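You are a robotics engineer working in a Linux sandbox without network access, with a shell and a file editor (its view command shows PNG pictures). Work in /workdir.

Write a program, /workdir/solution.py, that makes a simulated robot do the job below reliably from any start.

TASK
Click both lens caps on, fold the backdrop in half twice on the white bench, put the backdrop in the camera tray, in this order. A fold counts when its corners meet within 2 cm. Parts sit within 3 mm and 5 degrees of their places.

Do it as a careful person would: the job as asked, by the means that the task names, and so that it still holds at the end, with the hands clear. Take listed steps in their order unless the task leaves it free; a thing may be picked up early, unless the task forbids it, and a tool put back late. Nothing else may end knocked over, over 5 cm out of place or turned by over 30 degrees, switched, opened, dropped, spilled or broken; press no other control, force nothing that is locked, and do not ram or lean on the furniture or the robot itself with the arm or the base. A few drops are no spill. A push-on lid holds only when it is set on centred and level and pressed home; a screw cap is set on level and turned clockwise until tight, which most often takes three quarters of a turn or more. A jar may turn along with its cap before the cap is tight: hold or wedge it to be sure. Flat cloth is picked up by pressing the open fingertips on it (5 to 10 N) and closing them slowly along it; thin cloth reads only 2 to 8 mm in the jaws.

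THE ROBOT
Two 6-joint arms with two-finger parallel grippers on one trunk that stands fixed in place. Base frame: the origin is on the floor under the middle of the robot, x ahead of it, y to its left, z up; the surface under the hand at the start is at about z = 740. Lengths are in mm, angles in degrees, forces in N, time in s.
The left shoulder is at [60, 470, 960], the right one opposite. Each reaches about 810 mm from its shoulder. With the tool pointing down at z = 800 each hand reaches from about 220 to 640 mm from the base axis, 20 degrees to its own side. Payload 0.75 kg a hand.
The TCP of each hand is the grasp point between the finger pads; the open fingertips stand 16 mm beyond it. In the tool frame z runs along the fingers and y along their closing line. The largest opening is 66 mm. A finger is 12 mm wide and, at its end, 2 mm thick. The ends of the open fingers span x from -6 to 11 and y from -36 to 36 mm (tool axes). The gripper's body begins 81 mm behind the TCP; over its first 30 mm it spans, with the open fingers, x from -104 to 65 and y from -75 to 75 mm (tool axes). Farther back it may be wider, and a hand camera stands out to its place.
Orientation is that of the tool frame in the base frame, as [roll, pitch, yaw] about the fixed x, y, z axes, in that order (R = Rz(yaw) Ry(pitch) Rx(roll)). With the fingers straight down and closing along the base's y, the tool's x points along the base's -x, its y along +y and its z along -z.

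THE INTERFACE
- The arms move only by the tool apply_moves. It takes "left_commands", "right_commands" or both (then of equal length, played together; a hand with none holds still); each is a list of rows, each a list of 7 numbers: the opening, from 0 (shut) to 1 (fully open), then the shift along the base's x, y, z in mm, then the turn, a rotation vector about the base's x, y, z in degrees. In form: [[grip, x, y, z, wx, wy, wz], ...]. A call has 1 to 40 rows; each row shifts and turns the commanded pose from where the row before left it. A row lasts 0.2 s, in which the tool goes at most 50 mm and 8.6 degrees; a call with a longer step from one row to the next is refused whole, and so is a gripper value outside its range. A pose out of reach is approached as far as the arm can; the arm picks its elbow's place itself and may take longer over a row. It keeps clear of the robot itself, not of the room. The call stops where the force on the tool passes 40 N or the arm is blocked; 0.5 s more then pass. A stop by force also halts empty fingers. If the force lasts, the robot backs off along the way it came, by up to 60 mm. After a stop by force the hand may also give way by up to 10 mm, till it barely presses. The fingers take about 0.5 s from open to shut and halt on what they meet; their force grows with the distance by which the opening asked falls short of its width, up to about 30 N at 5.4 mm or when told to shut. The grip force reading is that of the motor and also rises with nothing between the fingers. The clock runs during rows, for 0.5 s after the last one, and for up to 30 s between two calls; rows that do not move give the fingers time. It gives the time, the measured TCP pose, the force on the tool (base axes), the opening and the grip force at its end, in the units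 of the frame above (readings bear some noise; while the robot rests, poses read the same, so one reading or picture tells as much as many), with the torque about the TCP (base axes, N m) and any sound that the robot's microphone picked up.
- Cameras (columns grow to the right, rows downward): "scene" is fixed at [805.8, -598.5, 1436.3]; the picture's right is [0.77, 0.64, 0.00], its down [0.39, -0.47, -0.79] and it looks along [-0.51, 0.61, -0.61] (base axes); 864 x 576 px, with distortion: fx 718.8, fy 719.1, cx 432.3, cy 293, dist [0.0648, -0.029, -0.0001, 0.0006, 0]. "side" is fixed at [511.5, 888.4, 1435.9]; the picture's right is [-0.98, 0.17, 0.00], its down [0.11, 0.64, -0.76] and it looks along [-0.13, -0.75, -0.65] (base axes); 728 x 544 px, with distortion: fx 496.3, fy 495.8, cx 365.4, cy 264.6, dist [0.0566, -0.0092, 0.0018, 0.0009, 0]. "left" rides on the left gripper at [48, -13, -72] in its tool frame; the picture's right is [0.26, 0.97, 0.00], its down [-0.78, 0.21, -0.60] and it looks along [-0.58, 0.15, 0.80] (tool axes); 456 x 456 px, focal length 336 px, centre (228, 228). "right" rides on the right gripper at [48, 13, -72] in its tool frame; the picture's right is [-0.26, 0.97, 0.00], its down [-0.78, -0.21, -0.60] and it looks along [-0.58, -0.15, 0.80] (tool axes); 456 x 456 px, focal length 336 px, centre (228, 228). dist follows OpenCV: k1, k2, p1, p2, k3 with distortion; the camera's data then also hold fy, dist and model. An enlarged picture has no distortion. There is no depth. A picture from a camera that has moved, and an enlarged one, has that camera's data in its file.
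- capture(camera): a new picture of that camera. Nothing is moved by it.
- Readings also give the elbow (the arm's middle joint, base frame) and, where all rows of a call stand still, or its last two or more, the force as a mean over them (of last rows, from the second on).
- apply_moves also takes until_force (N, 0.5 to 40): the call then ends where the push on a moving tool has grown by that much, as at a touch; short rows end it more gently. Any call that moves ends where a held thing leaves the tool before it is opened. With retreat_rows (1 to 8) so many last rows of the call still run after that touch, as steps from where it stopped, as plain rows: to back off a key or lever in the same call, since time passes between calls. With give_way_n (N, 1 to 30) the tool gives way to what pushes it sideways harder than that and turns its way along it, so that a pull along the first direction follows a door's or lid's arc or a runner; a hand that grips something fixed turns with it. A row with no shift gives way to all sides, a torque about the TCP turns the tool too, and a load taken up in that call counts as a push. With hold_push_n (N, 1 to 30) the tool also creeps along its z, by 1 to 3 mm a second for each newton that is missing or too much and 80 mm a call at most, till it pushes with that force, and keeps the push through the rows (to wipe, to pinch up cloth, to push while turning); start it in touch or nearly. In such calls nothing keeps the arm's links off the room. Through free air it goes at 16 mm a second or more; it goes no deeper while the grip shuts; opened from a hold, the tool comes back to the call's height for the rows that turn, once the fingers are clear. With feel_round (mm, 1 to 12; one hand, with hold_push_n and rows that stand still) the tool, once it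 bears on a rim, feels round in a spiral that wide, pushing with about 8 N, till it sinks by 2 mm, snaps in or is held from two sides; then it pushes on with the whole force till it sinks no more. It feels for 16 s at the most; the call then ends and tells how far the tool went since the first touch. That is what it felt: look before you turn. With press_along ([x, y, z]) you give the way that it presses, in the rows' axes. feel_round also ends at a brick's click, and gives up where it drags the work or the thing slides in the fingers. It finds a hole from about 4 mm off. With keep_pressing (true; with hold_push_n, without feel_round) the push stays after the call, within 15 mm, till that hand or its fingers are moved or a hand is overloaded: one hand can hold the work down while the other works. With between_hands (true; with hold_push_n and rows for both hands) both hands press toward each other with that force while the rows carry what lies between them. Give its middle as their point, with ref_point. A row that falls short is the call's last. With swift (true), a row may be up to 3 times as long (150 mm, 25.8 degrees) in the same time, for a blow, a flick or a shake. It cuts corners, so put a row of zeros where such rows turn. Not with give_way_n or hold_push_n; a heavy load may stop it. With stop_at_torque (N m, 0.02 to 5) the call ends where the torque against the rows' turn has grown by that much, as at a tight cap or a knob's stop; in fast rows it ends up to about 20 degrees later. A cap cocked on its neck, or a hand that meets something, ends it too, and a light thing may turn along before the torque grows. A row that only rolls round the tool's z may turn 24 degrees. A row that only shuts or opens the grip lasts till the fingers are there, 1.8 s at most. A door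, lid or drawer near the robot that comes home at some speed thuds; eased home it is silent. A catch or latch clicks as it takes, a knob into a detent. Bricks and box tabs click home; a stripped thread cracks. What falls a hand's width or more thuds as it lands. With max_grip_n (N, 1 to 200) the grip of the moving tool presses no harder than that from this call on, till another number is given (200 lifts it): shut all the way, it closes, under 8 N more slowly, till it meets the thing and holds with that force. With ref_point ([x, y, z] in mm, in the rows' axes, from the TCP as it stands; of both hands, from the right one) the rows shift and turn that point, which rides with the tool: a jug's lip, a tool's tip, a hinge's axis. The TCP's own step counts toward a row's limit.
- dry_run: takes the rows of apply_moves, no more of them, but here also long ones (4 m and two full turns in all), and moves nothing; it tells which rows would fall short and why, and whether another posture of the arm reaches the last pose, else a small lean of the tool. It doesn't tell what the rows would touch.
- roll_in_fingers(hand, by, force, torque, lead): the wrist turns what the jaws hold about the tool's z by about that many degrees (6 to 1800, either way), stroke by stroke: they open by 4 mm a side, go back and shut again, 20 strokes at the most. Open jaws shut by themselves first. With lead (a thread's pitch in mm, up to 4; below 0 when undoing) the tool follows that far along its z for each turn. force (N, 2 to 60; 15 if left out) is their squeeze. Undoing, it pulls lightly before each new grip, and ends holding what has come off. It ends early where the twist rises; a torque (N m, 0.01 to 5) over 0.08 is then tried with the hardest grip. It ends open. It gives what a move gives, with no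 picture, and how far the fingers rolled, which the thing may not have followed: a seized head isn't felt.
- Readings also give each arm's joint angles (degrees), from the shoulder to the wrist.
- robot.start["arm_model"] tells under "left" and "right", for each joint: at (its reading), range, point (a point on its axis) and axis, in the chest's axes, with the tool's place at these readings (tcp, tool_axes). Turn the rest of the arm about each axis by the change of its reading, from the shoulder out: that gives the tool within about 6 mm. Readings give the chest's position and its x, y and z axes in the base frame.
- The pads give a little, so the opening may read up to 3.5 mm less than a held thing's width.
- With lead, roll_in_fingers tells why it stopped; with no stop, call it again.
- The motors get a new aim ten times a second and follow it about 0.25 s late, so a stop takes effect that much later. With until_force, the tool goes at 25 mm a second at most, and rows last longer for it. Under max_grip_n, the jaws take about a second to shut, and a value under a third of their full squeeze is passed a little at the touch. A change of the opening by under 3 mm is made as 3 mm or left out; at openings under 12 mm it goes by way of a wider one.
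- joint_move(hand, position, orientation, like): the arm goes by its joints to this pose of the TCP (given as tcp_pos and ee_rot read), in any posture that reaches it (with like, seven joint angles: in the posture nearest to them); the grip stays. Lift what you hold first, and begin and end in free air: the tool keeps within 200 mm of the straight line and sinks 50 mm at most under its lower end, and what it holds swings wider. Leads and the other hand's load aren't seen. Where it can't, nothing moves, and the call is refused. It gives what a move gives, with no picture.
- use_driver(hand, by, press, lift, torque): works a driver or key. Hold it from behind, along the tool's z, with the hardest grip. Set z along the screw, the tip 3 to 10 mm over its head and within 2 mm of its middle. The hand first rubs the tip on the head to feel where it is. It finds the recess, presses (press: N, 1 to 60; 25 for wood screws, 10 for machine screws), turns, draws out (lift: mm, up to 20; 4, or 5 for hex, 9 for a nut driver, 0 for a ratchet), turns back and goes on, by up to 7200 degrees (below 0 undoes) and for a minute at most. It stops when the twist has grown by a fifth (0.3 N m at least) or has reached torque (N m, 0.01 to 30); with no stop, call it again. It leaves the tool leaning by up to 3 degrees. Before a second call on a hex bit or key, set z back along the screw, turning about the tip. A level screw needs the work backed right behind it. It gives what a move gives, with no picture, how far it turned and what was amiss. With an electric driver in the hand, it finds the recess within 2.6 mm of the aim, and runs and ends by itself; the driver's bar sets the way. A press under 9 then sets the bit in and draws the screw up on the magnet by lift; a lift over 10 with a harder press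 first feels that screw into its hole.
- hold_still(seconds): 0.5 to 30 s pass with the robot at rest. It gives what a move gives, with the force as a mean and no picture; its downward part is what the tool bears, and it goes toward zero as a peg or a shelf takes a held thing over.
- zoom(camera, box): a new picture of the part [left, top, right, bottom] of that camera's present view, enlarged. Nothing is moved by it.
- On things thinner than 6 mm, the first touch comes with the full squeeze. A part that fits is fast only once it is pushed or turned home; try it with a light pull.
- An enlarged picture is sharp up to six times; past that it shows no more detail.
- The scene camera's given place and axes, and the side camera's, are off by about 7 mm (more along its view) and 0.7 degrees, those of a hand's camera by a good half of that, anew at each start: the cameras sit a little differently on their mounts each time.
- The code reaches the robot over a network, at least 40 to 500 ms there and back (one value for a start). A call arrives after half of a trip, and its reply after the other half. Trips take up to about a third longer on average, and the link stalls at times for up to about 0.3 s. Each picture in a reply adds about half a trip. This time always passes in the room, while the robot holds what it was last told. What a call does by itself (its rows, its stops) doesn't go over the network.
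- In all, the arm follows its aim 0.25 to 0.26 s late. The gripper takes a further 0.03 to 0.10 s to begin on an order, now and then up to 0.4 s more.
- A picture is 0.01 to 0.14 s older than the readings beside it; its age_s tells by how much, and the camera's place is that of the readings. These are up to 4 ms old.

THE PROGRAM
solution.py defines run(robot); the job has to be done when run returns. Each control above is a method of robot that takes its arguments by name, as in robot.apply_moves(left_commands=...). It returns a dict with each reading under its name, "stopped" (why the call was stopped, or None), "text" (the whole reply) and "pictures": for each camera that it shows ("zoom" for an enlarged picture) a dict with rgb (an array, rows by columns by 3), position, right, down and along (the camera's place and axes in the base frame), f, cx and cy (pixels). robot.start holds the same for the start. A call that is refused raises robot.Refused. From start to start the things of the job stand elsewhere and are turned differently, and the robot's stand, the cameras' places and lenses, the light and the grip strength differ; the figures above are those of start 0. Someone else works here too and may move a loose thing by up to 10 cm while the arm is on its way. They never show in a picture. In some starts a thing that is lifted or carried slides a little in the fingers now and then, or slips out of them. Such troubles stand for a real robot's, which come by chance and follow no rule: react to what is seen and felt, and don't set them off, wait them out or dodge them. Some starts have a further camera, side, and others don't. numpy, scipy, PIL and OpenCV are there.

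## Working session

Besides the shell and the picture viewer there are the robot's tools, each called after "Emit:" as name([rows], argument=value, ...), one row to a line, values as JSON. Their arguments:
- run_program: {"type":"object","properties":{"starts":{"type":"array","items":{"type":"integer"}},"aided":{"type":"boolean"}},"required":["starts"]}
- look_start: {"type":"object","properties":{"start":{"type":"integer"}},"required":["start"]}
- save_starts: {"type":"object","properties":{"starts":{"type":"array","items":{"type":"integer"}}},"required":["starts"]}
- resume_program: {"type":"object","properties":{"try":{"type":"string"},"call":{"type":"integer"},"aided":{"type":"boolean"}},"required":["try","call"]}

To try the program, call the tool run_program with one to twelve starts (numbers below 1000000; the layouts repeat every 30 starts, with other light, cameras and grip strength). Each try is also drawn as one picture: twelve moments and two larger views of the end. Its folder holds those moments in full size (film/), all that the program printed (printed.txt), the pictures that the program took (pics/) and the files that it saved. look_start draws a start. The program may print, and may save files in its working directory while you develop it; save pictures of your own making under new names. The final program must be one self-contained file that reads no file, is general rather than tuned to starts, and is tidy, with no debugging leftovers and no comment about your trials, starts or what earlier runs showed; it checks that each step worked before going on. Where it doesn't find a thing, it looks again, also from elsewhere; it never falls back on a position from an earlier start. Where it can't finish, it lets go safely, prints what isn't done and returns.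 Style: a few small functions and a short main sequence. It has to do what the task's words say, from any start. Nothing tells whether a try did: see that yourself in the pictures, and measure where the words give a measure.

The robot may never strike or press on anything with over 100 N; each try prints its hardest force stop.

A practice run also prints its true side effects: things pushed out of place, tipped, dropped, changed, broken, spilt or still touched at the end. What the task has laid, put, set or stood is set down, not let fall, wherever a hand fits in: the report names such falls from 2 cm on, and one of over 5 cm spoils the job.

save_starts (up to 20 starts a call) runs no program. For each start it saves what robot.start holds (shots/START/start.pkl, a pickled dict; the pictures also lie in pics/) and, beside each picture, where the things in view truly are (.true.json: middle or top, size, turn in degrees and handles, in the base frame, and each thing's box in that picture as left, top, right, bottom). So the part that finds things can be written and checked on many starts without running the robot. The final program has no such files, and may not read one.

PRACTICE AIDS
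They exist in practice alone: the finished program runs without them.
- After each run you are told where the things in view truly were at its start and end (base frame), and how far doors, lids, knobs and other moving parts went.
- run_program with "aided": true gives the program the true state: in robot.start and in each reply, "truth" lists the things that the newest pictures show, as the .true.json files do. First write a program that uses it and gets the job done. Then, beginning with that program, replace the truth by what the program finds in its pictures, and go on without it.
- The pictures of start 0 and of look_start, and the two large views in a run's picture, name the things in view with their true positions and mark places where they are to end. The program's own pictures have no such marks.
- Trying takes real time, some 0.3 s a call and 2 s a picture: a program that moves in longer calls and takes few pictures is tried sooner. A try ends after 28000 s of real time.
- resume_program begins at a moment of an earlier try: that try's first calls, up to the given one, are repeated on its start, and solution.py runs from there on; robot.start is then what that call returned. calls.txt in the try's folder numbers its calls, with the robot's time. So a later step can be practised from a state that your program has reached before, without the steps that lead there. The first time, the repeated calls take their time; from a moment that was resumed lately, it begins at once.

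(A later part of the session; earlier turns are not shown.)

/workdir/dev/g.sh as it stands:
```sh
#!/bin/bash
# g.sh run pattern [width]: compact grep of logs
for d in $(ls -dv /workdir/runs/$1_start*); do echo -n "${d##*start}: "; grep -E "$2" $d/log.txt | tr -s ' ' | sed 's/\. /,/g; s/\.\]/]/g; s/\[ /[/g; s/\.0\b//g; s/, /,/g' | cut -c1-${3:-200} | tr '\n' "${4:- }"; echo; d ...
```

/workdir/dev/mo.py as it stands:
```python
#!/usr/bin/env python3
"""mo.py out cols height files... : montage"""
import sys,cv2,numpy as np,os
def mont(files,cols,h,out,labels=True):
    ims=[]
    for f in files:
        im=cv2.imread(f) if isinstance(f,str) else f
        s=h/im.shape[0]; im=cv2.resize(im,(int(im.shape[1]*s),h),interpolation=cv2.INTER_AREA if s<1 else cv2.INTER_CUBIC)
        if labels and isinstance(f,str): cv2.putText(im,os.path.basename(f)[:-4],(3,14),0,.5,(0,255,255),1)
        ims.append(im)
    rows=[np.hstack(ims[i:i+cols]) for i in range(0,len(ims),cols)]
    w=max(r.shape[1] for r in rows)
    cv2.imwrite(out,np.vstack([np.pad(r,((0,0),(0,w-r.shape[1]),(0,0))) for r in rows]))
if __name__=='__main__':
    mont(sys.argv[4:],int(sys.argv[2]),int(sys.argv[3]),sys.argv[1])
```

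Emit:
run_program(starts=[0,1,3,5,6,8,9,11,12,14,15,16], aided=true)

```text
start 0: the program ran to its end; ended at 256 s after 183 calls; force stops 0; side effects: none; picture: runs/041_start0/film.png
truly, at the start (base frame, mm): lens cap middle [328.0, -154.0, 747.0], turned -96.0 degrees; lens cap middle [311.0, -340.0, 747.0], turned -103.0 degrees; backdrop middle [495.0, 29.0, 751.0], its own corners [[350.0, 154.0, 741.0], [403.0, -125.0, 741.0], [639.0, -96.0, 741.0], [592.0, 188.0, 741.0]], 53% lying open; white bench top [595.0, 470.0, 740.0], turned -90.0 degrees; backdrop tray top [465.0, 405.0, 744.0], turned -90.0 degrees; camera tray middle [465.0, 405.0, 757.0], turned -90.0 degrees
truly, at the end (base frame, mm): lens cap middle [529.0, -290.0, 821.0], turned -97.0 degrees; lens cap middle [461.0, -290.0, 821.0], turned -102.0 degrees; backdrop middle [463.0, 395.0, 750.0], its own corners [[542.0, 309.0, 750.0], [541.0, 299.0, 746.0], [541.0, 294.0, 749.0], [544.0, 309.0, 749.0]], 27% lying open; white bench top [595.0, 470.0, 740.0], turned -90.0 degrees; backdrop tray top [465.0, 407.0, 744.0], turned -90.0 degrees; camera tray middle [465.0, 407.0, 757.0], turned -90.0 degrees; stack tube middle [525.0, 610.0, 790.0], turned -90.0 degrees; test slug middle [395.0, 640.0, 752.0], turned -90.0 degrees; test slug middle [375.0, 720.0, 752.0], turned -90.0 degrees; tube bridge middle [515.0, 710.0, 763.0], turned -95.0 degrees; filter bowl middle [575.0, -630.0, 790.0], turned -90.0 degrees

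start 1: the program ran to its end; ended at 217 s after 182 calls; force stops 0; side effects: none; picture: runs/041_start1/film.png
truly, at the start (base frame, mm): lens cap middle [291.0, -140.0, 747.0], turned -85.0 degrees; lens cap middle [406.0, -206.0, 747.0], turned -119.0 degrees; backdrop middle [495.0, 29.0, 751.0], its own corners [[350.0, 154.0, 741.0], [403.0, -125.0, 741.0], [639.0, -96.0, 741.0], [592.0, 188.0, 741.0]], 53% lying open; white bench top [595.0, 470.0, 740.0], turned -90.0 degrees; backdrop tray top [465.0, 405.0, 744.0], turned -90.0 degrees
truly, at the end (base frame, mm): lens cap middle [529.0, -290.0, 821.0], turned -85.0 degrees; lens cap middle [461.0, -290.0, 821.0], turned -100.0 degrees; backdrop middle [465.0, 397.0, 749.0], its own corners [[544.0, 311.0, 750.0], [538.0, 297.0, 746.0], [540.0, 296.0, 748.0], [546.0, 311.0, 748.0]], 28% lying open; white bench top [595.0, 470.0, 740.0], turned -90.0 degrees; backdrop tray top [465.0, 409.0, 744.0], turned -90.0 degrees; camera tray middle [465.0, 409.0, 757.0], turned -90.0 degrees; stack tube middle [525.0, 610.0, 790.0], turned -90.0 degrees; test slug middle [395.0, 640.0, 752.0], turned -90.0 degrees; test slug middle [375.0, 720.0, 752.0], turned -90.0 degrees; tube bridge middle [515.0, 710.0, 763.0], turned -95.0 degrees; filter bowl middle [575.0, -630.0, 790.0], turned -90.0 degrees

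start 3: the program ran to its end; ended at 267 s after 197 calls; force stops 0; side effects: none; picture: runs/041_start3/film.png
truly, at the start (base frame, mm): lens cap middle [406.0, -155.0, 747.0], turned -75.0 degrees; lens cap middle [300.0, -248.0, 747.0], turned -113.0 degrees; backdrop middle [495.0, 29.0, 751.0], its own corners [[350.0, 154.0, 741.0], [403.0, -125.0, 741.0], [639.0, -96.0, 741.0], [592.0, 188.0, 741.0]], 53% lying open; white bench top [595.0, 470.0, 740.0], turned -90.0 degrees; backdrop tray top [465.0, 405.0, 744.0], turned -90.0 degrees
truly, at the end (base frame, mm): lens cap middle [529.0, -290.0, 821.0], turned -145.0 degrees; lens cap middle [461.0, -290.0, 821.0], turned -113.0 degrees; backdrop middle [458.0, 397.0, 749.0], its own corners [[535.0, 308.0, 750.0], [537.0, 300.0, 746.0], [537.0, 299.0, 748.0], [537.0, 309.0, 749.0]], 27% lying open; white bench top [595.0, 470.0, 740.0], turned -90.0 degrees; backdrop tray top [465.0, 407.0, 744.0], turned -90.0 degrees; camera tray middle [465.0, 407.0, 757.0], turned -90.0 degrees; stack tube middle [525.0, 610.0, 790.0], turned -90.0 degrees; test slug middle [395.0, 640.0, 752.0], turned -90.0 degrees; test slug middle [375.0, 720.0, 752.0], turned -90.0 degrees; tube bridge middle [515.0, 710.0, 763.0], turned -95.0 degrees; filter bowl middle [575.0, -630.0, 790.0], turned -90.0 degrees

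start 5: the program ran to its end; ended at 238 s after 196 calls; force stops 0; side effects: none; picture: runs/041_start5/film.png
truly, at the start (base frame, mm): lens cap middle [324.0, -154.0, 747.0], turned -76.0 degrees; lens cap middle [325.0, -229.0, 747.0], turned -124.0 degrees; backdrop middle [495.0, 29.0, 751.0], its own corners [[350.0, 154.0, 741.0], [403.0, -125.0, 741.0], [639.0, -96.0, 741.0], [592.0, 188.0, 741.0]], 53% lying open; white bench top [595.0, 470.0, 740.0], turned -90.0 degrees; backdrop tray top [465.0, 405.0, 744.0], turned -90.0 degrees; camera tray middle [465.0, 405.0, 757.0], turned -90.0 degrees
truly, at the end (base frame, mm): lens cap middle [529.0, -290.0, 821.0], turned -77.0 degrees; lens cap middle [461.0, -290.0, 821.0], turned -83.0 degrees; backdrop middle [456.0, 398.0, 750.0], its own corners [[536.0, 308.0, 749.0], [532.0, 300.0, 747.0], [530.0, 298.0, 748.0], [540.0, 313.0, 748.0]], 27% lying open; white bench top [595.0, 470.0, 740.0], turned -90.0 degrees; backdrop tray top [465.0, 406.0, 744.0], turned -90.0 degrees; camera tray middle [465.0, 406.0, 757.0], turned -90.0 degrees; stack tube middle [525.0, 610.0, 790.0], turned -90.0 degrees; test slug middle [395.0, 640.0, 752.0], turned -90.0 degrees; tube bridge middle [515.0, 710.0, 763.0], turned -95.0 degrees; filter bowl middle [575.0, -630.0, 790.0], turned -90.0 degrees; test slug middle [375.0, 720.0, 752.0], turned -90.0 degrees

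start 6: the program ran to its end; ended at 280 s after 205 calls; force stops 0; side effects: none; picture: runs/041_start6/film.png
truly, at the start (base frame, mm): lens cap middle [403.0, -166.0, 747.0], turned -87.0 degrees; lens cap middle [341.0, -209.0, 747.0], turned -88.0 degrees; backdrop middle [495.0, 29.0, 751.0], its own corners [[350.0, 154.0, 741.0], [403.0, -125.0, 741.0], [639.0, -96.0, 741.0], [592.0, 188.0, 741.0]], 53% lying open; white bench top [595.0, 470.0, 740.0], turned -90.0 degrees; backdrop tray top [465.0, 405.0, 744.0], turned -90.0 degrees; camera tray middle [465.0, 405.0, 757.0], turned -90.0 degrees
truly, at the end (base frame, mm): lens cap middle [461.0, -290.0, 821.0], turned -79.0 degrees; lens cap middle [529.0, -290.0, 821.0], turned -88.0 degrees; backdrop middle [459.0, 392.0, 749.0], its own corners [[536.0, 302.0, 750.0], [541.0, 298.0, 746.0], [541.0, 298.0, 747.0], [539.0, 305.0, 749.0]], 27% lying open; white bench top [595.0, 470.0, 740.0], turned -90.0 degrees; backdrop tray top [465.0, 409.0, 744.0], turned -90.0 degrees; camera tray middle [465.0, 409.0, 757.0], turned -90.0 degrees; stack tube middle [525.0, 610.0, 790.0], turned -90.0 degrees; test slug middle [395.0, 640.0, 752.0], turned -90.0 degrees; test slug middle [375.0, 720.0, 752.0], turned -90.0 degrees; tube bridge middle [515.0, 710.0, 763.0], turned -95.0 degrees; filter bowl middle [575.0, -630.0, 790.0], turned -90.0 degrees

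start 8: the program ran to its end; ended at 237 s after 186 calls; force stops 1, the hardest at 40 N; side effects: none; picture: runs/041_start8/film.png
truly, at the start (base frame, mm): lens cap middle [495.0, -158.0, 747.0], turned -106.0 degrees; lens cap middle [343.0, -307.0, 747.0], turned -81.0 degrees; backdrop middle [495.0, 29.0, 751.0], its own corners [[350.0, 154.0, 741.0], [403.0, -125.0, 741.0], [639.0, -96.0, 741.0], [592.0, 188.0, 741.0]], 53% lying open; white bench top [595.0, 470.0, 740.0], turned -90.0 degrees; backdrop tray top [465.0, 405.0, 744.0], turned -90.0 degrees
truly, at the end (base frame, mm): lens cap middle [529.0, -290.0, 821.0], turned -66.0 degrees; lens cap middle [461.0, -290.0, 821.0], turned -81.0 degrees; backdrop middle [454.0, 394.0, 749.0], its own corners [[534.0, 303.0, 749.0], [529.0, 299.0, 746.0], [527.0, 295.0, 747.0], [535.0, 305.0, 748.0]], 27% lying open; white bench top [595.0, 470.0, 740.0], turned -90.0 degrees; backdrop tray top [465.0, 419.0, 744.0], turned -90.0 degrees; camera tray middle [465.0, 419.0, 757.0], turned -90.0 degrees; stack tube middle [525.0, 610.0, 790.0], turned -90.0 degrees; test slug middle [395.0, 640.0, 752.0], turned -90.0 degrees; test slug middle [375.0, 720.0, 752.0], turned -90.0 degrees; tube bridge middle [515.0, 710.0, 763.0], turned -95.0 degrees; filter bowl middle [575.0, -630.0, 790.0], turned -90.0 degrees

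start 9: the program ran to its end; ended at 265 s after 183 calls; force stops 0; side effects: none; picture: runs/041_start9/film.png
truly, at the start (base frame, mm): lens cap middle [403.0, -171.0, 747.0], turned -74.0 degrees; lens cap middle [357.0, -245.0, 747.0], turned -126.0 degrees; backdrop middle [495.0, 29.0, 751.0], its own corners [[350.0, 154.0, 741.0], [403.0, -125.0, 741.0], [639.0, -96.0, 741.0], [592.0, 188.0, 741.0]], 53% lying open; white bench top [595.0, 470.0, 740.0], turned -90.0 degrees; backdrop tray top [465.0, 405.0, 744.0], turned -90.0 degrees; camera tray middle [465.0, 405.0, 757.0], turned -90.0 degrees
truly, at the end (base frame, mm): lens cap middle [529.0, -290.0, 821.0], turned -124.0 degrees; lens cap middle [461.0, -290.0, 821.0], turned -126.0 degrees; backdrop middle [456.0, 395.0, 749.0], its own corners [[541.0, 317.0, 749.0], [532.0, 297.0, 746.0], [534.0, 293.0, 748.0], [546.0, 317.0, 746.0]], 28% lying open; white bench top [595.0, 470.0, 740.0], turned -90.0 degrees; backdrop tray top [465.0, 409.0, 744.0], turned -90.0 degrees; camera tray middle [465.0, 409.0, 757.0], turned -90.0 degrees; stack tube middle [525.0, 610.0, 790.0], turned -90.0 degrees; test slug middle [395.0, 640.0, 752.0], turned -90.0 degrees; test slug middle [375.0, 720.0, 752.0], turned -90.0 degrees; tube bridge middle [515.0, 710.0, 763.0], turned -95.0 degrees; filter bowl middle [575.0, -630.0, 790.0], turned -90.0 degrees

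start 11: the program ran to its end; ended at 291 s after 196 calls; force stops 0; side effects: none; picture: runs/041_start11/film.png
truly, at the start (base frame, mm): lens cap middle [296.0, -153.0, 747.0], turned -120.0 degrees; lens cap middle [358.0, -369.0, 747.0], turned -100.0 degrees; backdrop middle [495.0, 29.0, 751.0], its own corners [[350.0, 154.0, 741.0], [403.0, -125.0, 741.0], [639.0, -96.0, 741.0], [592.0, 188.0, 741.0]], 53% lying open; white bench top [595.0, 470.0, 740.0], turned -90.0 degrees; backdrop tray top [465.0, 405.0, 744.0], turned -90.0 degrees; camera tray middle [465.0, 405.0, 757.0], turned -90.0 degrees
truly, at the end (base frame, mm): lens cap middle [529.0, -290.0, 821.0], turned -119.0 degrees; lens cap middle [461.0, -290.0, 821.0], turned -100.0 degrees; backdrop middle [461.0, 393.0, 749.0], its own corners [[528.0, 296.0, 750.0], [539.0, 297.0, 746.0], [540.0, 295.0, 748.0], [532.0, 299.0, 749.0]], 26% lying open; white bench top [595.0, 470.0, 740.0], turned -90.0 degrees; backdrop tray top [465.0, 408.0, 744.0], turned -90.0 degrees; camera tray middle [465.0, 408.0, 757.0], turned -90.0 degrees; stack tube middle [525.0, 610.0, 790.0], turned -90.0 degrees; test slug middle [395.0, 640.0, 752.0], turned -90.0 degrees; test slug middle [375.0, 720.0, 752.0], turned -90.0 degrees; tube bridge middle [515.0, 710.0, 763.0], turned -95.0 degrees; filter bowl middle [575.0, -630.0, 790.0], turned -90.0 degrees

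start 12: the program ran to its end; ended at 193 s after 161 calls; force stops 0; side effects: none; picture: runs/041_start12/film.png
truly, at the start (base frame, mm): lens cap middle [409.0, -167.0, 747.0], turned -60.0 degrees; lens cap middle [326.0, -305.0, 747.0], turned -85.0 degrees; backdrop middle [495.0, 29.0, 751.0], its own corners [[350.0, 154.0, 741.0], [403.0, -125.0, 741.0], [639.0, -96.0, 741.0], [592.0, 188.0, 741.0]], 53% lying open; white bench top [595.0, 470.0, 740.0], turned -90.0 degrees; backdrop tray top [465.0, 405.0, 744.0], turned -90.0 degrees; camera tray middle [465.0, 405.0, 757.0], turned -90.0 degrees
truly, at the end (base frame, mm): lens cap middle [461.0, -290.0, 821.0], turned -8.0 degrees; lens cap middle [529.0, -290.0, 821.0], turned -85.0 degrees; backdrop middle [501.0, -69.0, 746.0], its own corners [[583.0, -168.0, 741.0], [536.0, -154.0, 741.0], [541.0, -184.0, 741.0], [587.0, -157.0, 741.0]], 30% lying open; white bench top [595.0, 470.0, 740.0], turned -90.0 degrees; backdrop tray top [465.0, 405.0, 744.0], turned -90.0 degrees; camera tray middle [465.0, 405.0, 757.0], turned -90.0 degrees

start 14: the program ran to its end; ended at 262 s after 181 calls; force stops 0; side effects: none; picture: runs/041_start14/film.png
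truly, at the start (base frame, mm): lens cap middle [351.0, -218.0, 747.0], turned -53.0 degrees; lens cap middle [399.0, -361.0, 747.0], turned -82.0 degrees; backdrop middle [495.0, 29.0, 751.0], its own corners [[350.0, 154.0, 741.0], [403.0, -125.0, 741.0], [639.0, -96.0, 741.0], [592.0, 188.0, 741.0]], 53% lying open; white bench top [595.0, 470.0, 740.0], turned -90.0 degrees; backdrop tray top [465.0, 405.0, 744.0], turned -90.0 degrees
truly, at the end (base frame, mm): lens cap middle [529.0, -290.0, 821.0], turned -56.0 degrees; lens cap middle [461.0, -290.0, 821.0], turned -93.0 degrees; backdrop middle [464.0, 398.0, 749.0], its own corners [[539.0, 309.0, 750.0], [551.0, 309.0, 746.0], [552.0, 308.0, 748.0], [546.0, 312.0, 749.0]], 27% lying open; white bench top [595.0, 470.0, 740.0], turned -90.0 degrees; backdrop tray top [465.0, 411.0, 744.0], turned -90.0 degrees; camera tray middle [465.0, 411.0, 757.0], turned -90.0 degrees; stack tube middle [525.0, 610.0, 790.0], turned -90.0 degrees; test slug middle [395.0, 640.0, 752.0], turned -90.0 degrees; test slug middle [375.0, 720.0, 752.0], turned -90.0 degrees; tube bridge middle [515.0, 710.0, 763.0], turned -95.0 degrees; filter bowl middle [575.0, -630.0, 790.0], turned -90.0 degrees

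start 15: the program ran to its end; ended at 275 s after 191 calls; force stops 0; side effects: none; picture: runs/041_start15/film.png
truly, at the start (base frame, mm): lens cap middle [468.0, -151.0, 747.0], turned -68.0 degrees; lens cap middle [386.0, -282.0, 747.0], turned -95.0 degrees; backdrop middle [495.0, 29.0, 751.0], its own corners [[350.0, 154.0, 741.0], [403.0, -125.0, 741.0], [639.0, -96.0, 741.0], [592.0, 188.0, 741.0]], 53% lying open; white bench top [595.0, 470.0, 740.0], turned -90.0 degrees; backdrop tray top [465.0, 405.0, 744.0], turned -90.0 degrees; camera tray middle [465.0, 405.0, 757.0], turned -90.0 degrees
truly, at the end (base frame, mm): lens cap middle [529.0, -290.0, 821.0], turned -8.0 degrees; lens cap middle [461.0, -290.0, 821.0], turned -101.0 degrees; backdrop middle [452.0, 405.0, 749.0], its own corners [[521.0, 303.0, 748.0], [524.0, 309.0, 746.0], [521.0, 304.0, 747.0], [526.0, 310.0, 748.0]], 26% lying open; white bench top [595.0, 470.0, 740.0], turned -90.0 degrees; backdrop tray top [465.0, 407.0, 744.0], turned -90.0 degrees; camera tray middle [465.0, 407.0, 757.0], turned -90.0 degrees; stack tube middle [525.0, 610.0, 790.0], turned -90.0 degrees; test slug middle [395.0, 640.0, 752.0], turned -90.0 degrees; test slug middle [375.0, 720.0, 752.0], turned -90.0 degrees; tube bridge middle [515.0, 710.0, 763.0], turned -95.0 degrees; filter bowl middle [575.0, -630.0, 790.0], turned -90.0 degrees

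start 16: the program ran to its end; ended at 295 s after 190 calls; force stops 0; side effects: none; picture: runs/041_start16/film.png
truly, at the start (base frame, mm): lens cap middle [360.0, -212.0, 747.0], turned -50.0 degrees; lens cap middle [454.0, -191.0, 747.0], turned -67.0 degrees; backdrop middle [495.0, 29.0, 751.0], its own corners [[350.0, 154.0, 741.0], [403.0, -125.0, 741.0], [639.0, -96.0, 741.0], [592.0, 188.0, 741.0]], 53% lying open; white bench top [595.0, 470.0, 740.0], turned -90.0 degrees; backdrop tray top [465.0, 405.0, 744.0], turned -90.0 degrees; camera tray middle [465.0, 405.0, 757.0], turned -90.0 degrees
truly, at the end (base frame, mm): lens cap middle [529.0, -290.0, 821.0], turned -54.0 degrees; lens cap middle [461.0, -290.0, 821.0], turned -16.0 degrees; backdrop middle [454.0, 395.0, 749.0], its own corners [[531.0, 305.0, 749.0], [533.0, 301.0, 746.0], [532.0, 296.0, 748.0], [537.0, 309.0, 749.0]], 27% lying open; white bench top [595.0, 470.0, 740.0], turned -90.0 degrees; backdrop tray top [465.0, 413.0, 744.0], turned -90.0 degrees; camera tray middle [465.0, 413.0, 757.0], turned -90.0 degrees; stack tube middle [525.0, 610.0, 790.0], turned -90.0 degrees; test slug middle [395.0, 640.0, 752.0], turned -90.0 degrees; test slug middle [375.0, 720.0, 752.0], turned -90.0 degrees; tube bridge middle [515.0, 710.0, 763.0], turned -95.0 degrees; filter bowl middle [575.0, -630.0, 790.0], turned -90.0 degrees
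```

```bash
cd /workdir; dev/g.sh 041 '^REP (folded|end)|^W |^ISP|TROUBLE|^PAIR' 52; echo; dev/g.sh 041 '^PICK|^PRESS|^ADJ.*' 14;  dev/g.sh 041 '^EVENT' 100 | sed 's/EVENT call [0-9]* t [0-9.]* None heard: snap/snap/g'
```

```text
0: PAIR [-1,8] [-1,5] REP folded 11 [[2,-3],[-1,3],[1,-3],[6,6]] at [561,- ISPACKET True [202,165,200,175] W 8.5 aside -3 REP end 15 [[1,12],[0,2],[0,-2],[3,12]] at [541,294, ISPACKET True [197,165,192,174] 
1: PAIR [1,6] [0,5] REP folded 13 [[3,-1],[-1,2],[1,-2],[9,8]] at [559,- ISPACKET True [201,168,195,176] W 8 aside -2 REP end 16 [[5,14],[-1,0],[1,0],[7,14]] at [540,296, ISPACKET True [199,173,187,174] 
3: PAIR [-2,9] [0,5] REP folded 7 [[-3,-2],[0,2],[0,-2],[2,4]] at [549,-1 ISPACKET True [201,162,198,177] W 8.8 aside -3 REP end 10 [[-2,8],[0,0],[0,0],[0,10]] at [537,299,7 ISPACKET True [197,165,196,171] 
5: PAIR [-2,6] [1,5] REP folded 19 [[4,1],[1,3],[-1,-3],[10,12]] at [556, ISPACKET True [202,168,199,178] W 8.1 aside 0 REP end 18 [[5,9],[1,1],[-1,-1],[9,14]] at [530,298, ISPACKET True [197,175,183,169] 
6: PAIR [-2,6] [0,5] REP folded 9 [[-3,-6],[0,2],[0,-2],[2,2]] at [558,-1 ISPACKET True [202,162,200,177] W 7.6 aside -2 REP end 8 [[-5,4],[0,0],[0,0],[-2,7]] at [541,298,74 ISPACKET True [198,167,198,168] 
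8: PAIR [-3,8] [3,8] REP folded 11 [[0,-5],[1,4],[-1,-4],[6,4]] at [560,- ISPACKET True [208,164,202,176] W 8 aside -1 REP end 13 [[6,6],[1,2],[-1,-2],[7,8]] at [527,295,7 TROUBLE putting the backdrop in the tray the backdro 
9: PAIR [-2,6] [-1,5] REP folded 24 [[6,1],[-1,3],[1,-3],[16,15]] at [564, ISPACKET True [209,170,196,176] W 7.6 aside 1 REP end 27 [[8,22],[-1,2],[1,-2],[13,22]] at [534,29 ISPACKET True [199,167,201,176] 
11: PAIR [-1,6] [0,4] REP folded 12 [[-8,-6],[-1,2],[1,-2],[-1,1]] at [555 ISPACKET True [206,162,198,173] W 8.2 aside -2 REP end 12 [[-12,0],[0,1],[0,-1],[-8,3]] at [540,295 ISPACKET True [197,164,198,166] 
12: PAIR [-1,6] [-19,25] REP folded 53 [[44,6],[-4,15],[4,-15],[47,17]] at [5 ISPACKET False [199,198,190,177] TROUBLE folding the backdrop the folds came out unev 
14: PAIR [-3,6] [0,5] REP folded 14 [[-8,-9],[-1,3],[1,-3],[1,0]] at [558, ISPACKET True [206,161,198,176] W 6.4 aside 0 REP end 13 [[-12,0],[0,0],[0,0],[-6,4]] at [552,308, ISPACKET True [199,164,196,170] 
15: PAIR [-2,7] [4,10] REP folded 20 [[-4,-14],[1,6],[-1,-6],[5,-1]] at [56 ISPACKET True [198,159,206,172] W 3.2 aside -1 REP end 9 [[-2,-4],[2,2],[-2,-2],[4,4]] at [521,304, ISPACKET True [187,162,198,169] 
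16: PAIR [-1,7] [2,7] REP folded 17 [[-4,-9],[1,5],[-1,-5],[7,4]] at [555, ISPACKET True [208,160,204,171] W 7.8 aside 0 REP end 14 [[-2,6],[0,2],[0,-2],[4,10]] at [532,296, ISPACKET True [196,165,200,168] 

0: ADJ {'left': 1 ADJ {'left': 1 PICK True 39.4 PRESS True PICK True 39.6 PRESS True 
1: ADJ {'left': 9 ADJ {'left': 9 PICK True 39.5 PRESS True PICK True 39.8 PRESS True 
3: ADJ {'left': 9 ADJ {'left': 9 PICK True 39.9 PRESS True PICK True 39.5 PRESS True 
5: ADJ {'left': 7 ADJ {'left': 9 PICK True 39.6 PRESS True PICK True 39.4 PRESS True 
6: ADJ {'left': 9 ADJ {'left': 9 PICK False 66 PICK True 39.6 PRESS True PICK True 40 PRESS True 
8: ADJ {'left': 1 ADJ {'left': 1 PICK True 39.4 PRESS True PICK True 40 PRESS True 
9: ADJ {'left': 9 ADJ {'left': 9 PICK True 39.4 PRESS True PICK True 39.6 PRESS True 
11: ADJ {'left': 1 ADJ {'left': 1 PICK True 39.3 PRESS True PICK False 66 PICK True 39.6 PRESS True 
12: ADJ {'left': 1 ADJ {'left': 1 PICK True 39.9 PRESS True PICK True 39.9 PRESS True 
14: ADJ {'left': 1 ADJ {'left': 1 PICK True 39.6 PRESS True PICK True 39.2 PRESS True 
15: ADJ {'left': 1 ADJ {'left': 1 PICK False 66 PICK True 39.2 PRESS True PICK True 39.5 PRESS True 
16: ADJ {'left': 8 ADJ {'left': 9 PICK True 39.7 PRESS True PICK True 39.7 PRESS True 
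0: EVENT call 46 t 57.1 stopped in row 8 (right hand): it sank and bears again,or is held from two side EVENT call 70 t 89.2 stopped in row 8 (right hand): it sank and bears again,or is held from two side 
1: EVENT call 46 t 44.6 stopped in row 8 (right hand): it sank and bears again,or is held from two side EVENT call 70 t 71.5 stopped in row 8 (right hand): it sank and bears again,or is held from two side 
3: EVENT call 60 t 64.4 stopped in row 8 (right hand): it sank and bears again,or is held from two side EVENT call 84 t 96.2 stopped in row 8 (right hand): it sank and bears again,or is held from two side 
5: EVENT call 60 t 60.5 stopped in row 8 (right hand): it sank and bears again,or is held from two side EVENT call 84 t 88.9 stopped in row 8 (right hand): it sank and bears again,or is held from two side 
6: EVENT call 70 t 79.4 stopped in row 8 (right hand): it sank and bears again,or is held from two side EVENT call 94 t 113.3 stopped in row 8 (right hand): it sank and bears again,or is held from two sid 
8: EVENT call 46 t 49.6 stopped in row 8 (right hand): it sank and bears again,or is held from two side EVENT call 70 t 77.3 stopped in row 8 (right hand): it sank and bears again,or is held from two side EVENT call 125 t 151.7 stopped in row 5 (left hand): the force on the tool passed its limit at 40 N  
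9: EVENT call 46 t 55.4 stopped in row 8 (right hand): it sank and bears again,or is held from two side EVENT call 70 t 88.2 stopped in row 8 (right hand): it sank and bears again,or is held from two side 
11: EVENT call 46 t 60.8 stopped in row 8 (right hand): it sank and bears again,or is held from two side EVENT call 83 t 111.7 stopped in row 8 (right hand): it sank and bears again,or is held from two sid 
12: EVENT call 46 t 49 stopped in row 8 (right hand): it sank and bears again,or is held from two sides; EVENT call 70 t 78 stopped in row 8 (right hand): it sank and bears again,or is held from two sides; 
14: EVENT call 46 t 58.1 stopped in row 8 (right hand): it sank and bears again,or is held from two side EVENT call 70 t 90.6 stopped in row 8 (right hand): it sank and bears again,or is held from two side 
15: EVENT call 56 t 71.3 stopped in row 8 (right hand): it sank and bears again,or is held from two side EVENT call 80 t 104.5 stopped in row 8 (right hand): it sank and bears again,or is held from two sid 
16: EVENT call 46 t 63.3 stopped in row 8 (right hand): it sank and bears again,or is held from two side EVENT call 77 t 107.7 stopped in row 8 (right hand): it sank and bears again,or is held from two sid 
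```

```bash
cd /workdir; for s in 9 12 5 8; do echo "== $s"; grep -E '^(FOUR|PAIR|FAR|REP|TRAY|TROUBLE|EVENT.*force)|matched' runs/041_start$s/log.txt | tr -s ' ' | cut -c1-130; done; python3 dev/mo.py m.png 6 300 $(for s in 9 12 5; do ls runs/041_start$s/p*_far.png runs/041_start$s/p*_packet.png | head -6; done)
```

```text
== 9
FOUR [283. 237. 289. 242.] [[4, 2], [5, 3], [4, 3], [1, 4]]
FOUR [392. 275. 402. 331.] [[2, 3], [4, 3], [4, 3], [3, 4]]
FOUR [384. 327. 397. 328.] [[2, 3], [3, 2], [3, 4], [2, 5]]
PAIR [-2. 6.] [-1. 5.]
FAR [ 556.8 -172.5] [[-39, -396], [4, 1], [3, 6], [-41, -390]]
REP far 404 [[1, 402], [-1, 2], [1, -2], [3, 396]] at [554, -179, 744]
FAR [ 594.1 -138.2] [[19, 15], [42, 36], [42, 41], [2, 5]]
REP far 54 [[20, 26], [0, 2], [0, -2], [36, 37]] at [552, -179, 745]
REP stroked 36 [[14, 12], [-1, 3], [1, -3], [23, 25]] at [564, -179, 744]
FAR [ 566.6 -173.2] [[-12, -8], [4, -1], [3, 6], [-21, -20]]
REP far 36 [[14, 12], [-1, 3], [1, -3], [22, 25]] at [564, -179, 744]
FAR [ 582.6 -158.9] [[4, 6], [20, 13], [19, 20], [-5, -6]]
REP far 36 [[14, 12], [-1, 3], [1, -3], [22, 25]] at [564, -179, 744]
FAR [ 579.7 -166.3] [[3, 5], [17, 6], [16, 13], [-7, -8]]
REP far 31 [[13, 6], [-1, 3], [1, -3], [22, 20]] at [564, -179, 743]
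REP matched 24 [[6, 1], [-1, 3], [1, -3], [16, 15]] at [564, -179, 742]
 201.9 matched l p[ 440.9 -130.8 762. ] lag[10.4 7. -3.7] F[ 7. -6.4 3.5] w2.4
REP folded 24 [[6, 1], [-1, 3], [1, -3], [16, 15]] at [564, -179, 742]
TRAY (array([466.3, 409.3]), array([-0., 1.]))
REP scooped 25 [[6, 2], [-1, 4], [1, -4], [16, 16]] at [564, -180, 743]
REP end 27 [[8, 22], [-1, 2], [1, -2], [13, 22]] at [534, 293, 748]
TRAY (array([466.2, 413. ]), array([-0., 1.]))
== 12
FOUR [281. 236. 287. 241.] [[4, 1], [4, 4], [2, 4], [0, 3]]
FOUR [386. 282. 400. 327.] [[2, 2], [2, 4], [3, 4], [0, 3]]
FOUR [387. 328. 397. 325.] [[2, 2], [2, 4], [2, 5], [-1, 3]]
PAIR [-1. 6.] [-19. 25.]
FAR [ 558.6 -123.5] [[-35, -352], [28, 32], [16, 50], [-36, -346]]
REP far 406 [[16, 397], [-7, 8], [7, -8], [17, 391]] at [543, -173, 762]
FAR [ 587.4 -136.6] [[0, 4], [55, 18], [48, 35], [-9, -5]]
REP far 73 [[49, 28], [-4, 8], [4, -8], [57, 38]] at [539, -172, 763]
REP stroked 56 [[46, 16], [-4, 14], [4, -14], [47, 23]] at [541, -181, 741]
FAR [ 582.1 -149.2] [[-3, 6], [47, 3], [41, 32], [-5, 0]]
REP far 56 [[46, 16], [-4, 14], [4, -14], [47, 23]] at [541, -181, 741]
FAR [ 590.4 -136.1] [[5, 19], [55, 16], [49, 45], [3, 13]]
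REP far 56 [[46, 16], [-4, 14], [4, -14], [47, 23]] at [541, -181, 741]
FAR [ 590. -140.2] [[6, 22], [54, 12], [49, 41], [3, 14]]
REP far 53 [[45, 9], [-4, 14], [4, -14], [47, 18]] at [541, -181, 742]
REP matched 53 [[46, 5], [-4, 15], [4, -15], [47, 16]] at [540, -184, 741]
 179.1 matched l p[ 448.1 -139.5 763.7] lag[4.4 5.7 0.1] F[-1.6 11.6 7.6] w2.7
REP folded 53 [[44, 6], [-4, 15], [4, -15], [47, 17]] at [541, -184, 741]
TROUBLE folding the backdrop the folds came out uneven
== 5
FOUR [282. 240. 289. 243.] [[1, 5], [0, 7], [2, 8], [-2, 8]]
FOUR [386. 279. 403. 332.] [[-1, 4], [0, 7], [3, 7], [-2, 8]]
FOUR [383. 330. 398. 328.] [[-1, 5], [-1, 6], [2, 8], [-2, 8]]
PAIR [-2. 6.] [1. 5.]
FAR [ 557.8 -172. ] [[-38, -391], [-3, 7], [-2, 12], [-40, -385]]
REP far 405 [[-7, 402], [0, 3], [0, -3], [-4, 396]] at [560, -184, 745]
FAR [ 598.6 -126.6] [[17, 21], [39, 51], [42, 57], [-1, 10]]
REP far 64 [[20, 35], [1, 3], [-1, -3], [37, 48]] at [557, -184, 744]
REP stroked 46 [[24, 28], [1, 3], [-1, -3], [26, 34]] at [558, -186, 744]
FAR [ 556.4 -174.7] [[-30, -17], [-5, 6], [-2, 11], [-33, -23]]
REP far 46 [[24, 28], [1, 3], [-1, -3], [26, 34]] at [558, -186, 744]
FAR [ 584.4 -146.8] [[-2, 11], [23, 34], [26, 39], [-5, 5]]
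REP far 46 [[24, 28], [1, 3], [-1, -3], [26, 34]] at [558, -186, 744]
FAR [ 566.5 -165.8] [[-2, 12], [6, 16], [10, 22], [-10, 2]]
REP far 28 [[9, 8], [2, 3], [-2, -3], [16, 19]] at [556, -188, 744]
REP matched 19 [[3, 1], [1, 3], [-1, -3], [10, 12]] at [556, -189, 743]
 182.2 matched l p[ 428. -140.6 763.6] lag[ 1.1 5. -0.2] F[-3.4 16.1 8.7] w2.4
REP folded 19 [[4, 1], [1, 3], [-1, -3], [10, 12]] at [556, -189, 743]
TRAY (array([461.7, 411.3]), array([-0., 1.]))
REP scooped 18 [[4, 1], [1, 3], [-1, -3], [10, 11]] at [556, -189, 743]
REP end 18 [[5, 9], [1, 1], [-1, -1], [9, 14]] at [530, 298, 748]
TRAY (array([461.4, 412.2]), array([-0., 1.]))
== 8
FOUR [281. 238. 287. 245.] [[4, -1], [4, 1], [4, 0], [5, -1]]
FOUR [387. 285. 401. 331.] [[3, 0], [3, 0], [4, 0], [6, -1]]
FOUR [389. 332. 399. 330.] [[2, -1], [2, 0], [4, 0], [5, 0]]
PAIR [-3. 8.] [3. 8.]
FAR [ 552.9 -166.2] [[-44, -401], [-1, -3], [2, 4], [-46, -393]]
REP far 408 [[2, 404], [1, 4], [-1, -4], [5, 396]] at [551, -170, 744]
EVENT call 125 t 151.7 stopped in row 5 (left hand): the force on the tool passed its limit at 40 N (the readings are from after t
FAR [ 591.9 -137.7] [[18, 11], [40, 25], [43, 32], [2, 2]]
REP far 51 [[22, 20], [1, 4], [-1, -4], [37, 30]] at [549, -170, 744]
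REP stroked 30 [[17, 8], [1, 4], [-1, -4], [22, 15]] at [560, -168, 743]
FAR [ 561.2 -164.8] [[-18, -6], [-2, -5], [1, 3], [-24, -14]]
REP far 30 [[17, 7], [1, 4], [-1, -4], [22, 15]] at [560, -168, 743]
FAR [ 581.1 -155.5] [[2, 4], [18, 5], [21, 13], [-4, -4]]
REP far 30 [[17, 7], [1, 4], [-1, -4], [22, 15]] at [560, -168, 743]
FAR [ 578.7 -155.7] [[3, 4], [16, 4], [19, 12], [-4, -4]]
REP far 28 [[14, 5], [1, 4], [-1, -4], [20, 14]] at [560, -168, 743]
REP matched 12 [[0, -5], [1, 4], [-1, -4], [7, 4]] at [559, -169, 742]
 175.5 matched l p[ 430.4 -123. 762.3] lag[ -1.3 6.4 -27.1] F[ 5.9 -13. -8.4] w2.6
REP folded 11 [[0, -5], [1, 4], [-1, -4], [6, 4]] at [560, -169, 742]
TRAY (array([467.2, 407.3]), array([-0., 1.]))
REP scooped 10 [[1, -5], [1, 4], [-1, -4], [6, 3]] at [560, -169, 742]
REP end 13 [[6, 6], [1, 2], [-1, -2], [7, 8]] at [527, 295, 747]
TRAY (array([467.2, 421.4]), array([-0., 1.]))
TROUBLE putting the backdrop in the tray the backdrop does not lie inside the tray
```

View /workdir/m.png

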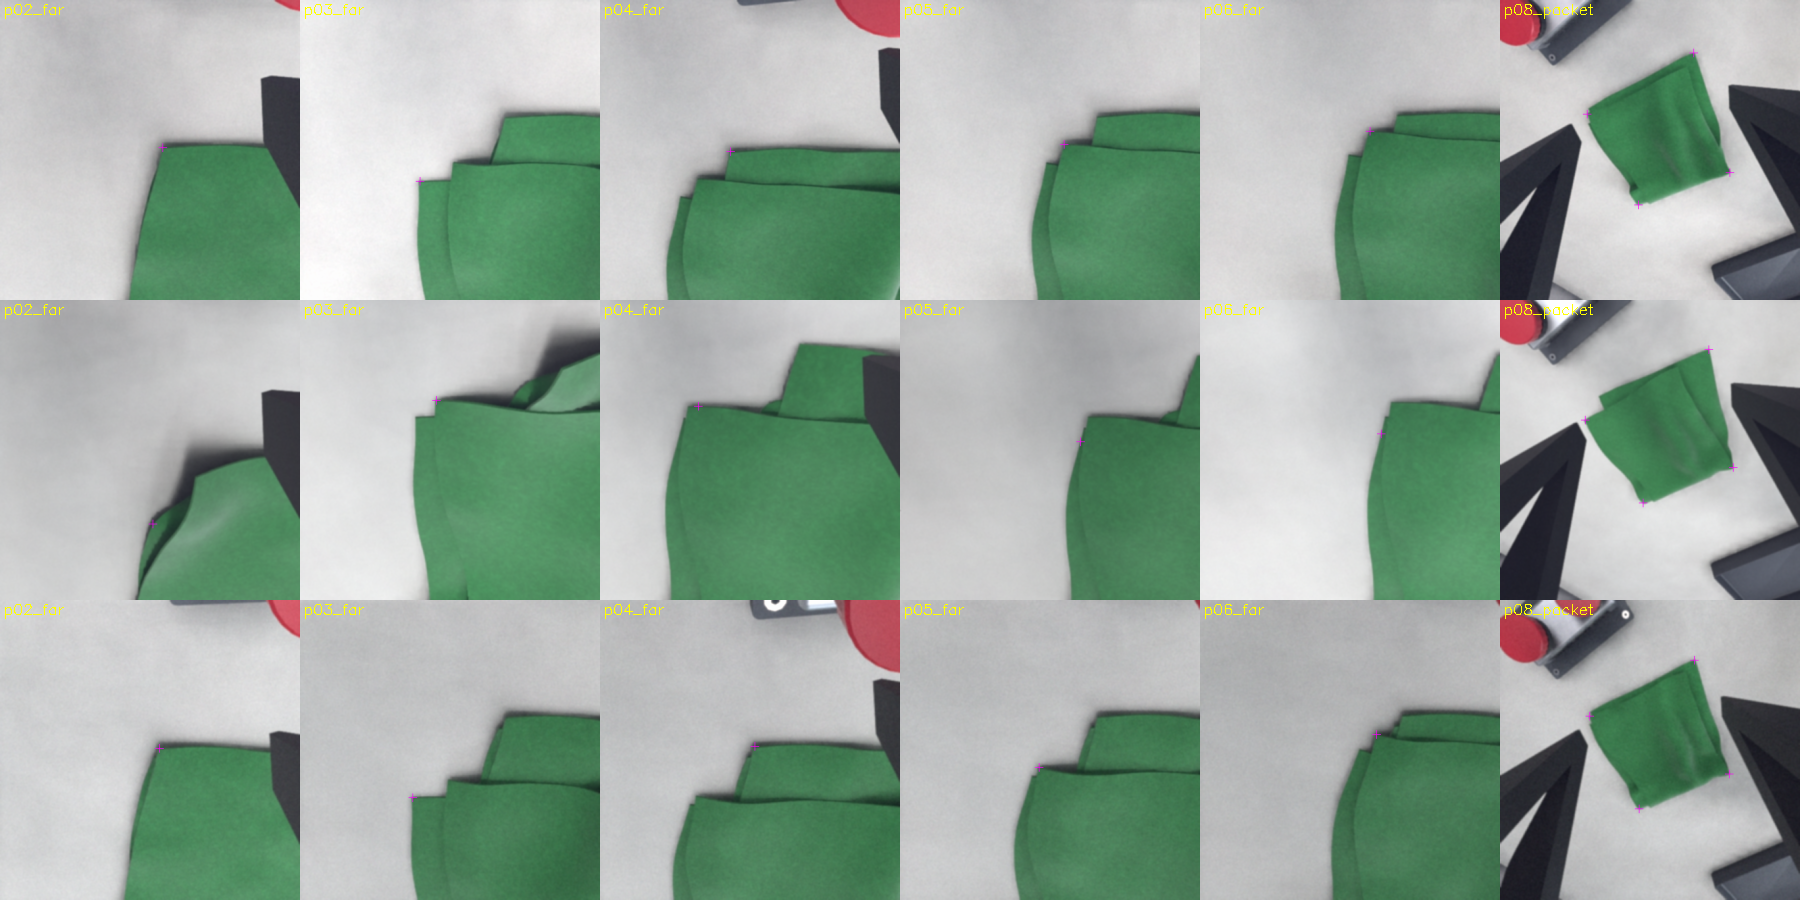

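```bash
cd /workdir; ls runs/041_start12/film; grep -E 'shut|touch|CHECK' runs/041_start12/log.txt | tr -s ' ' | cut -c1-110 | tail -14;  grep -E 'shut|touch|CHECK' runs/041_start9/log.txt | tr -s ' ' | cut -c1-110 | sed -n '7,14p'; sed -n '105,130p' runs/041_start8/calls.txt | cut -c1-150
```

```text
00_0s.png
01_20s.png
02_31s.png
03_49s.png
04_60s.png
05_78s.png
06_90s.png
07_109s.png
08_130s.png
09_154s.png
10_171s.png
11_193s.png
CHECK cal 18 t 12.6
CHECK capped 74 t 81.1
 92.5 touch l p[376.6 134.2 741.3] lag[-0.8 2.7 6.5] F[-6.8 7.9 10.5] w0.0
 92.5 touch r p[618. -70. 746.4] lag[0.5 0.3 9.5] F[-13.2 -9.4 9. ] w0.0
 107.3 touch l p[598.9 187.6 741.9] lag[0.1 1.8 3.3] F[ 4.6 -1.4 8.6] w0.0
 107.3 touch r p[ 367.5 -133.4 741.9] lag[-1. -1.3 11.9] F[-7.1 -7.7 8.8] w0.0
CHECK flat 102 t 113.1
 122.6 touch l p[458.8 193.7 741.3] lag[-1.3 2.2 7.1] F[-5. 2.4 12.5] w48.3
 122.6 touch r p[ 463.1 -153.5 742.5] lag[ 4.5 0.6 18.4] F[ 1.8 1. 17.1] w48.6
 130.3 shut l p[460.5 191.8 741. ] lag[0.2 0.4 6.8] F[-2. 0.9 11.2] w8.0
 130.3 shut r p[ 463. -151.7 742.2] lag[ 4.4 2.4 18.1] F[-4.6 -4.2 13.2] w6.5
CHECK lay1 118 t 145.0
 168.0 touch r p[ 538. -103.6 746.7] lag[ 6.1 0.8 16.6] F[-0.7 -0.6 8.8] w0.0
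CHECK flat 102 t 127.0
 138.2 touch l p[462.9 198.3 742.3] lag[1.9 1.1 9. ] F[-1.5 1.7 10.5] w48.0
 138.2 touch r p[ 462.3 -152.8 743. ] lag[ 5.3 -0. 18.6] F[ 2.5 2.6 18.1] w48.3
 146.4 shut l p[463.9 195.7 742.4] lag[ 2.8 -1.4 9.1] F[-2.2 2. 8.5] w2.3
 146.4 shut r p[ 462.2 -151.3 743.2] lag[ 5.2 1.5 18.8] F[-3.3 -3.3 14.8] w6.6
CHECK lay1 118 t 162.3
 187.5 touch r p[ 544.7 -105.8 747.3] lag[ 3.1 -0.3 15.3] F[-2.8 -1.5 9.8] w0.0
CHECK page 157 t 212.6
105 115.0 s zoom
106 116.3 s apply_moves
107 117.5 s apply_moves
108 118.5 s apply_moves
109 120.2 s apply_moves
110 127.8 s apply_moves
111 129.4 s apply_moves
112 132.0 s apply_moves
113 133.9 s apply_moves
114 135.9 s apply_moves
115 137.3 s apply_moves
116 138.9 s apply_moves
117 141.1 s apply_moves
118 142.3 s apply_moves
119 143.7 s apply_moves
120 145.5 s apply_moves
121 147.8 s apply_moves
122 147.8 s zoom
123 148.0 s zoom
124 149.9 s apply_moves
125 151.7 s apply_moves
126 153.5 s apply_moves
127 155.1 s apply_moves
128 156.5 s apply_moves
129 157.7 s apply_moves
130 157.8 s zoom
```

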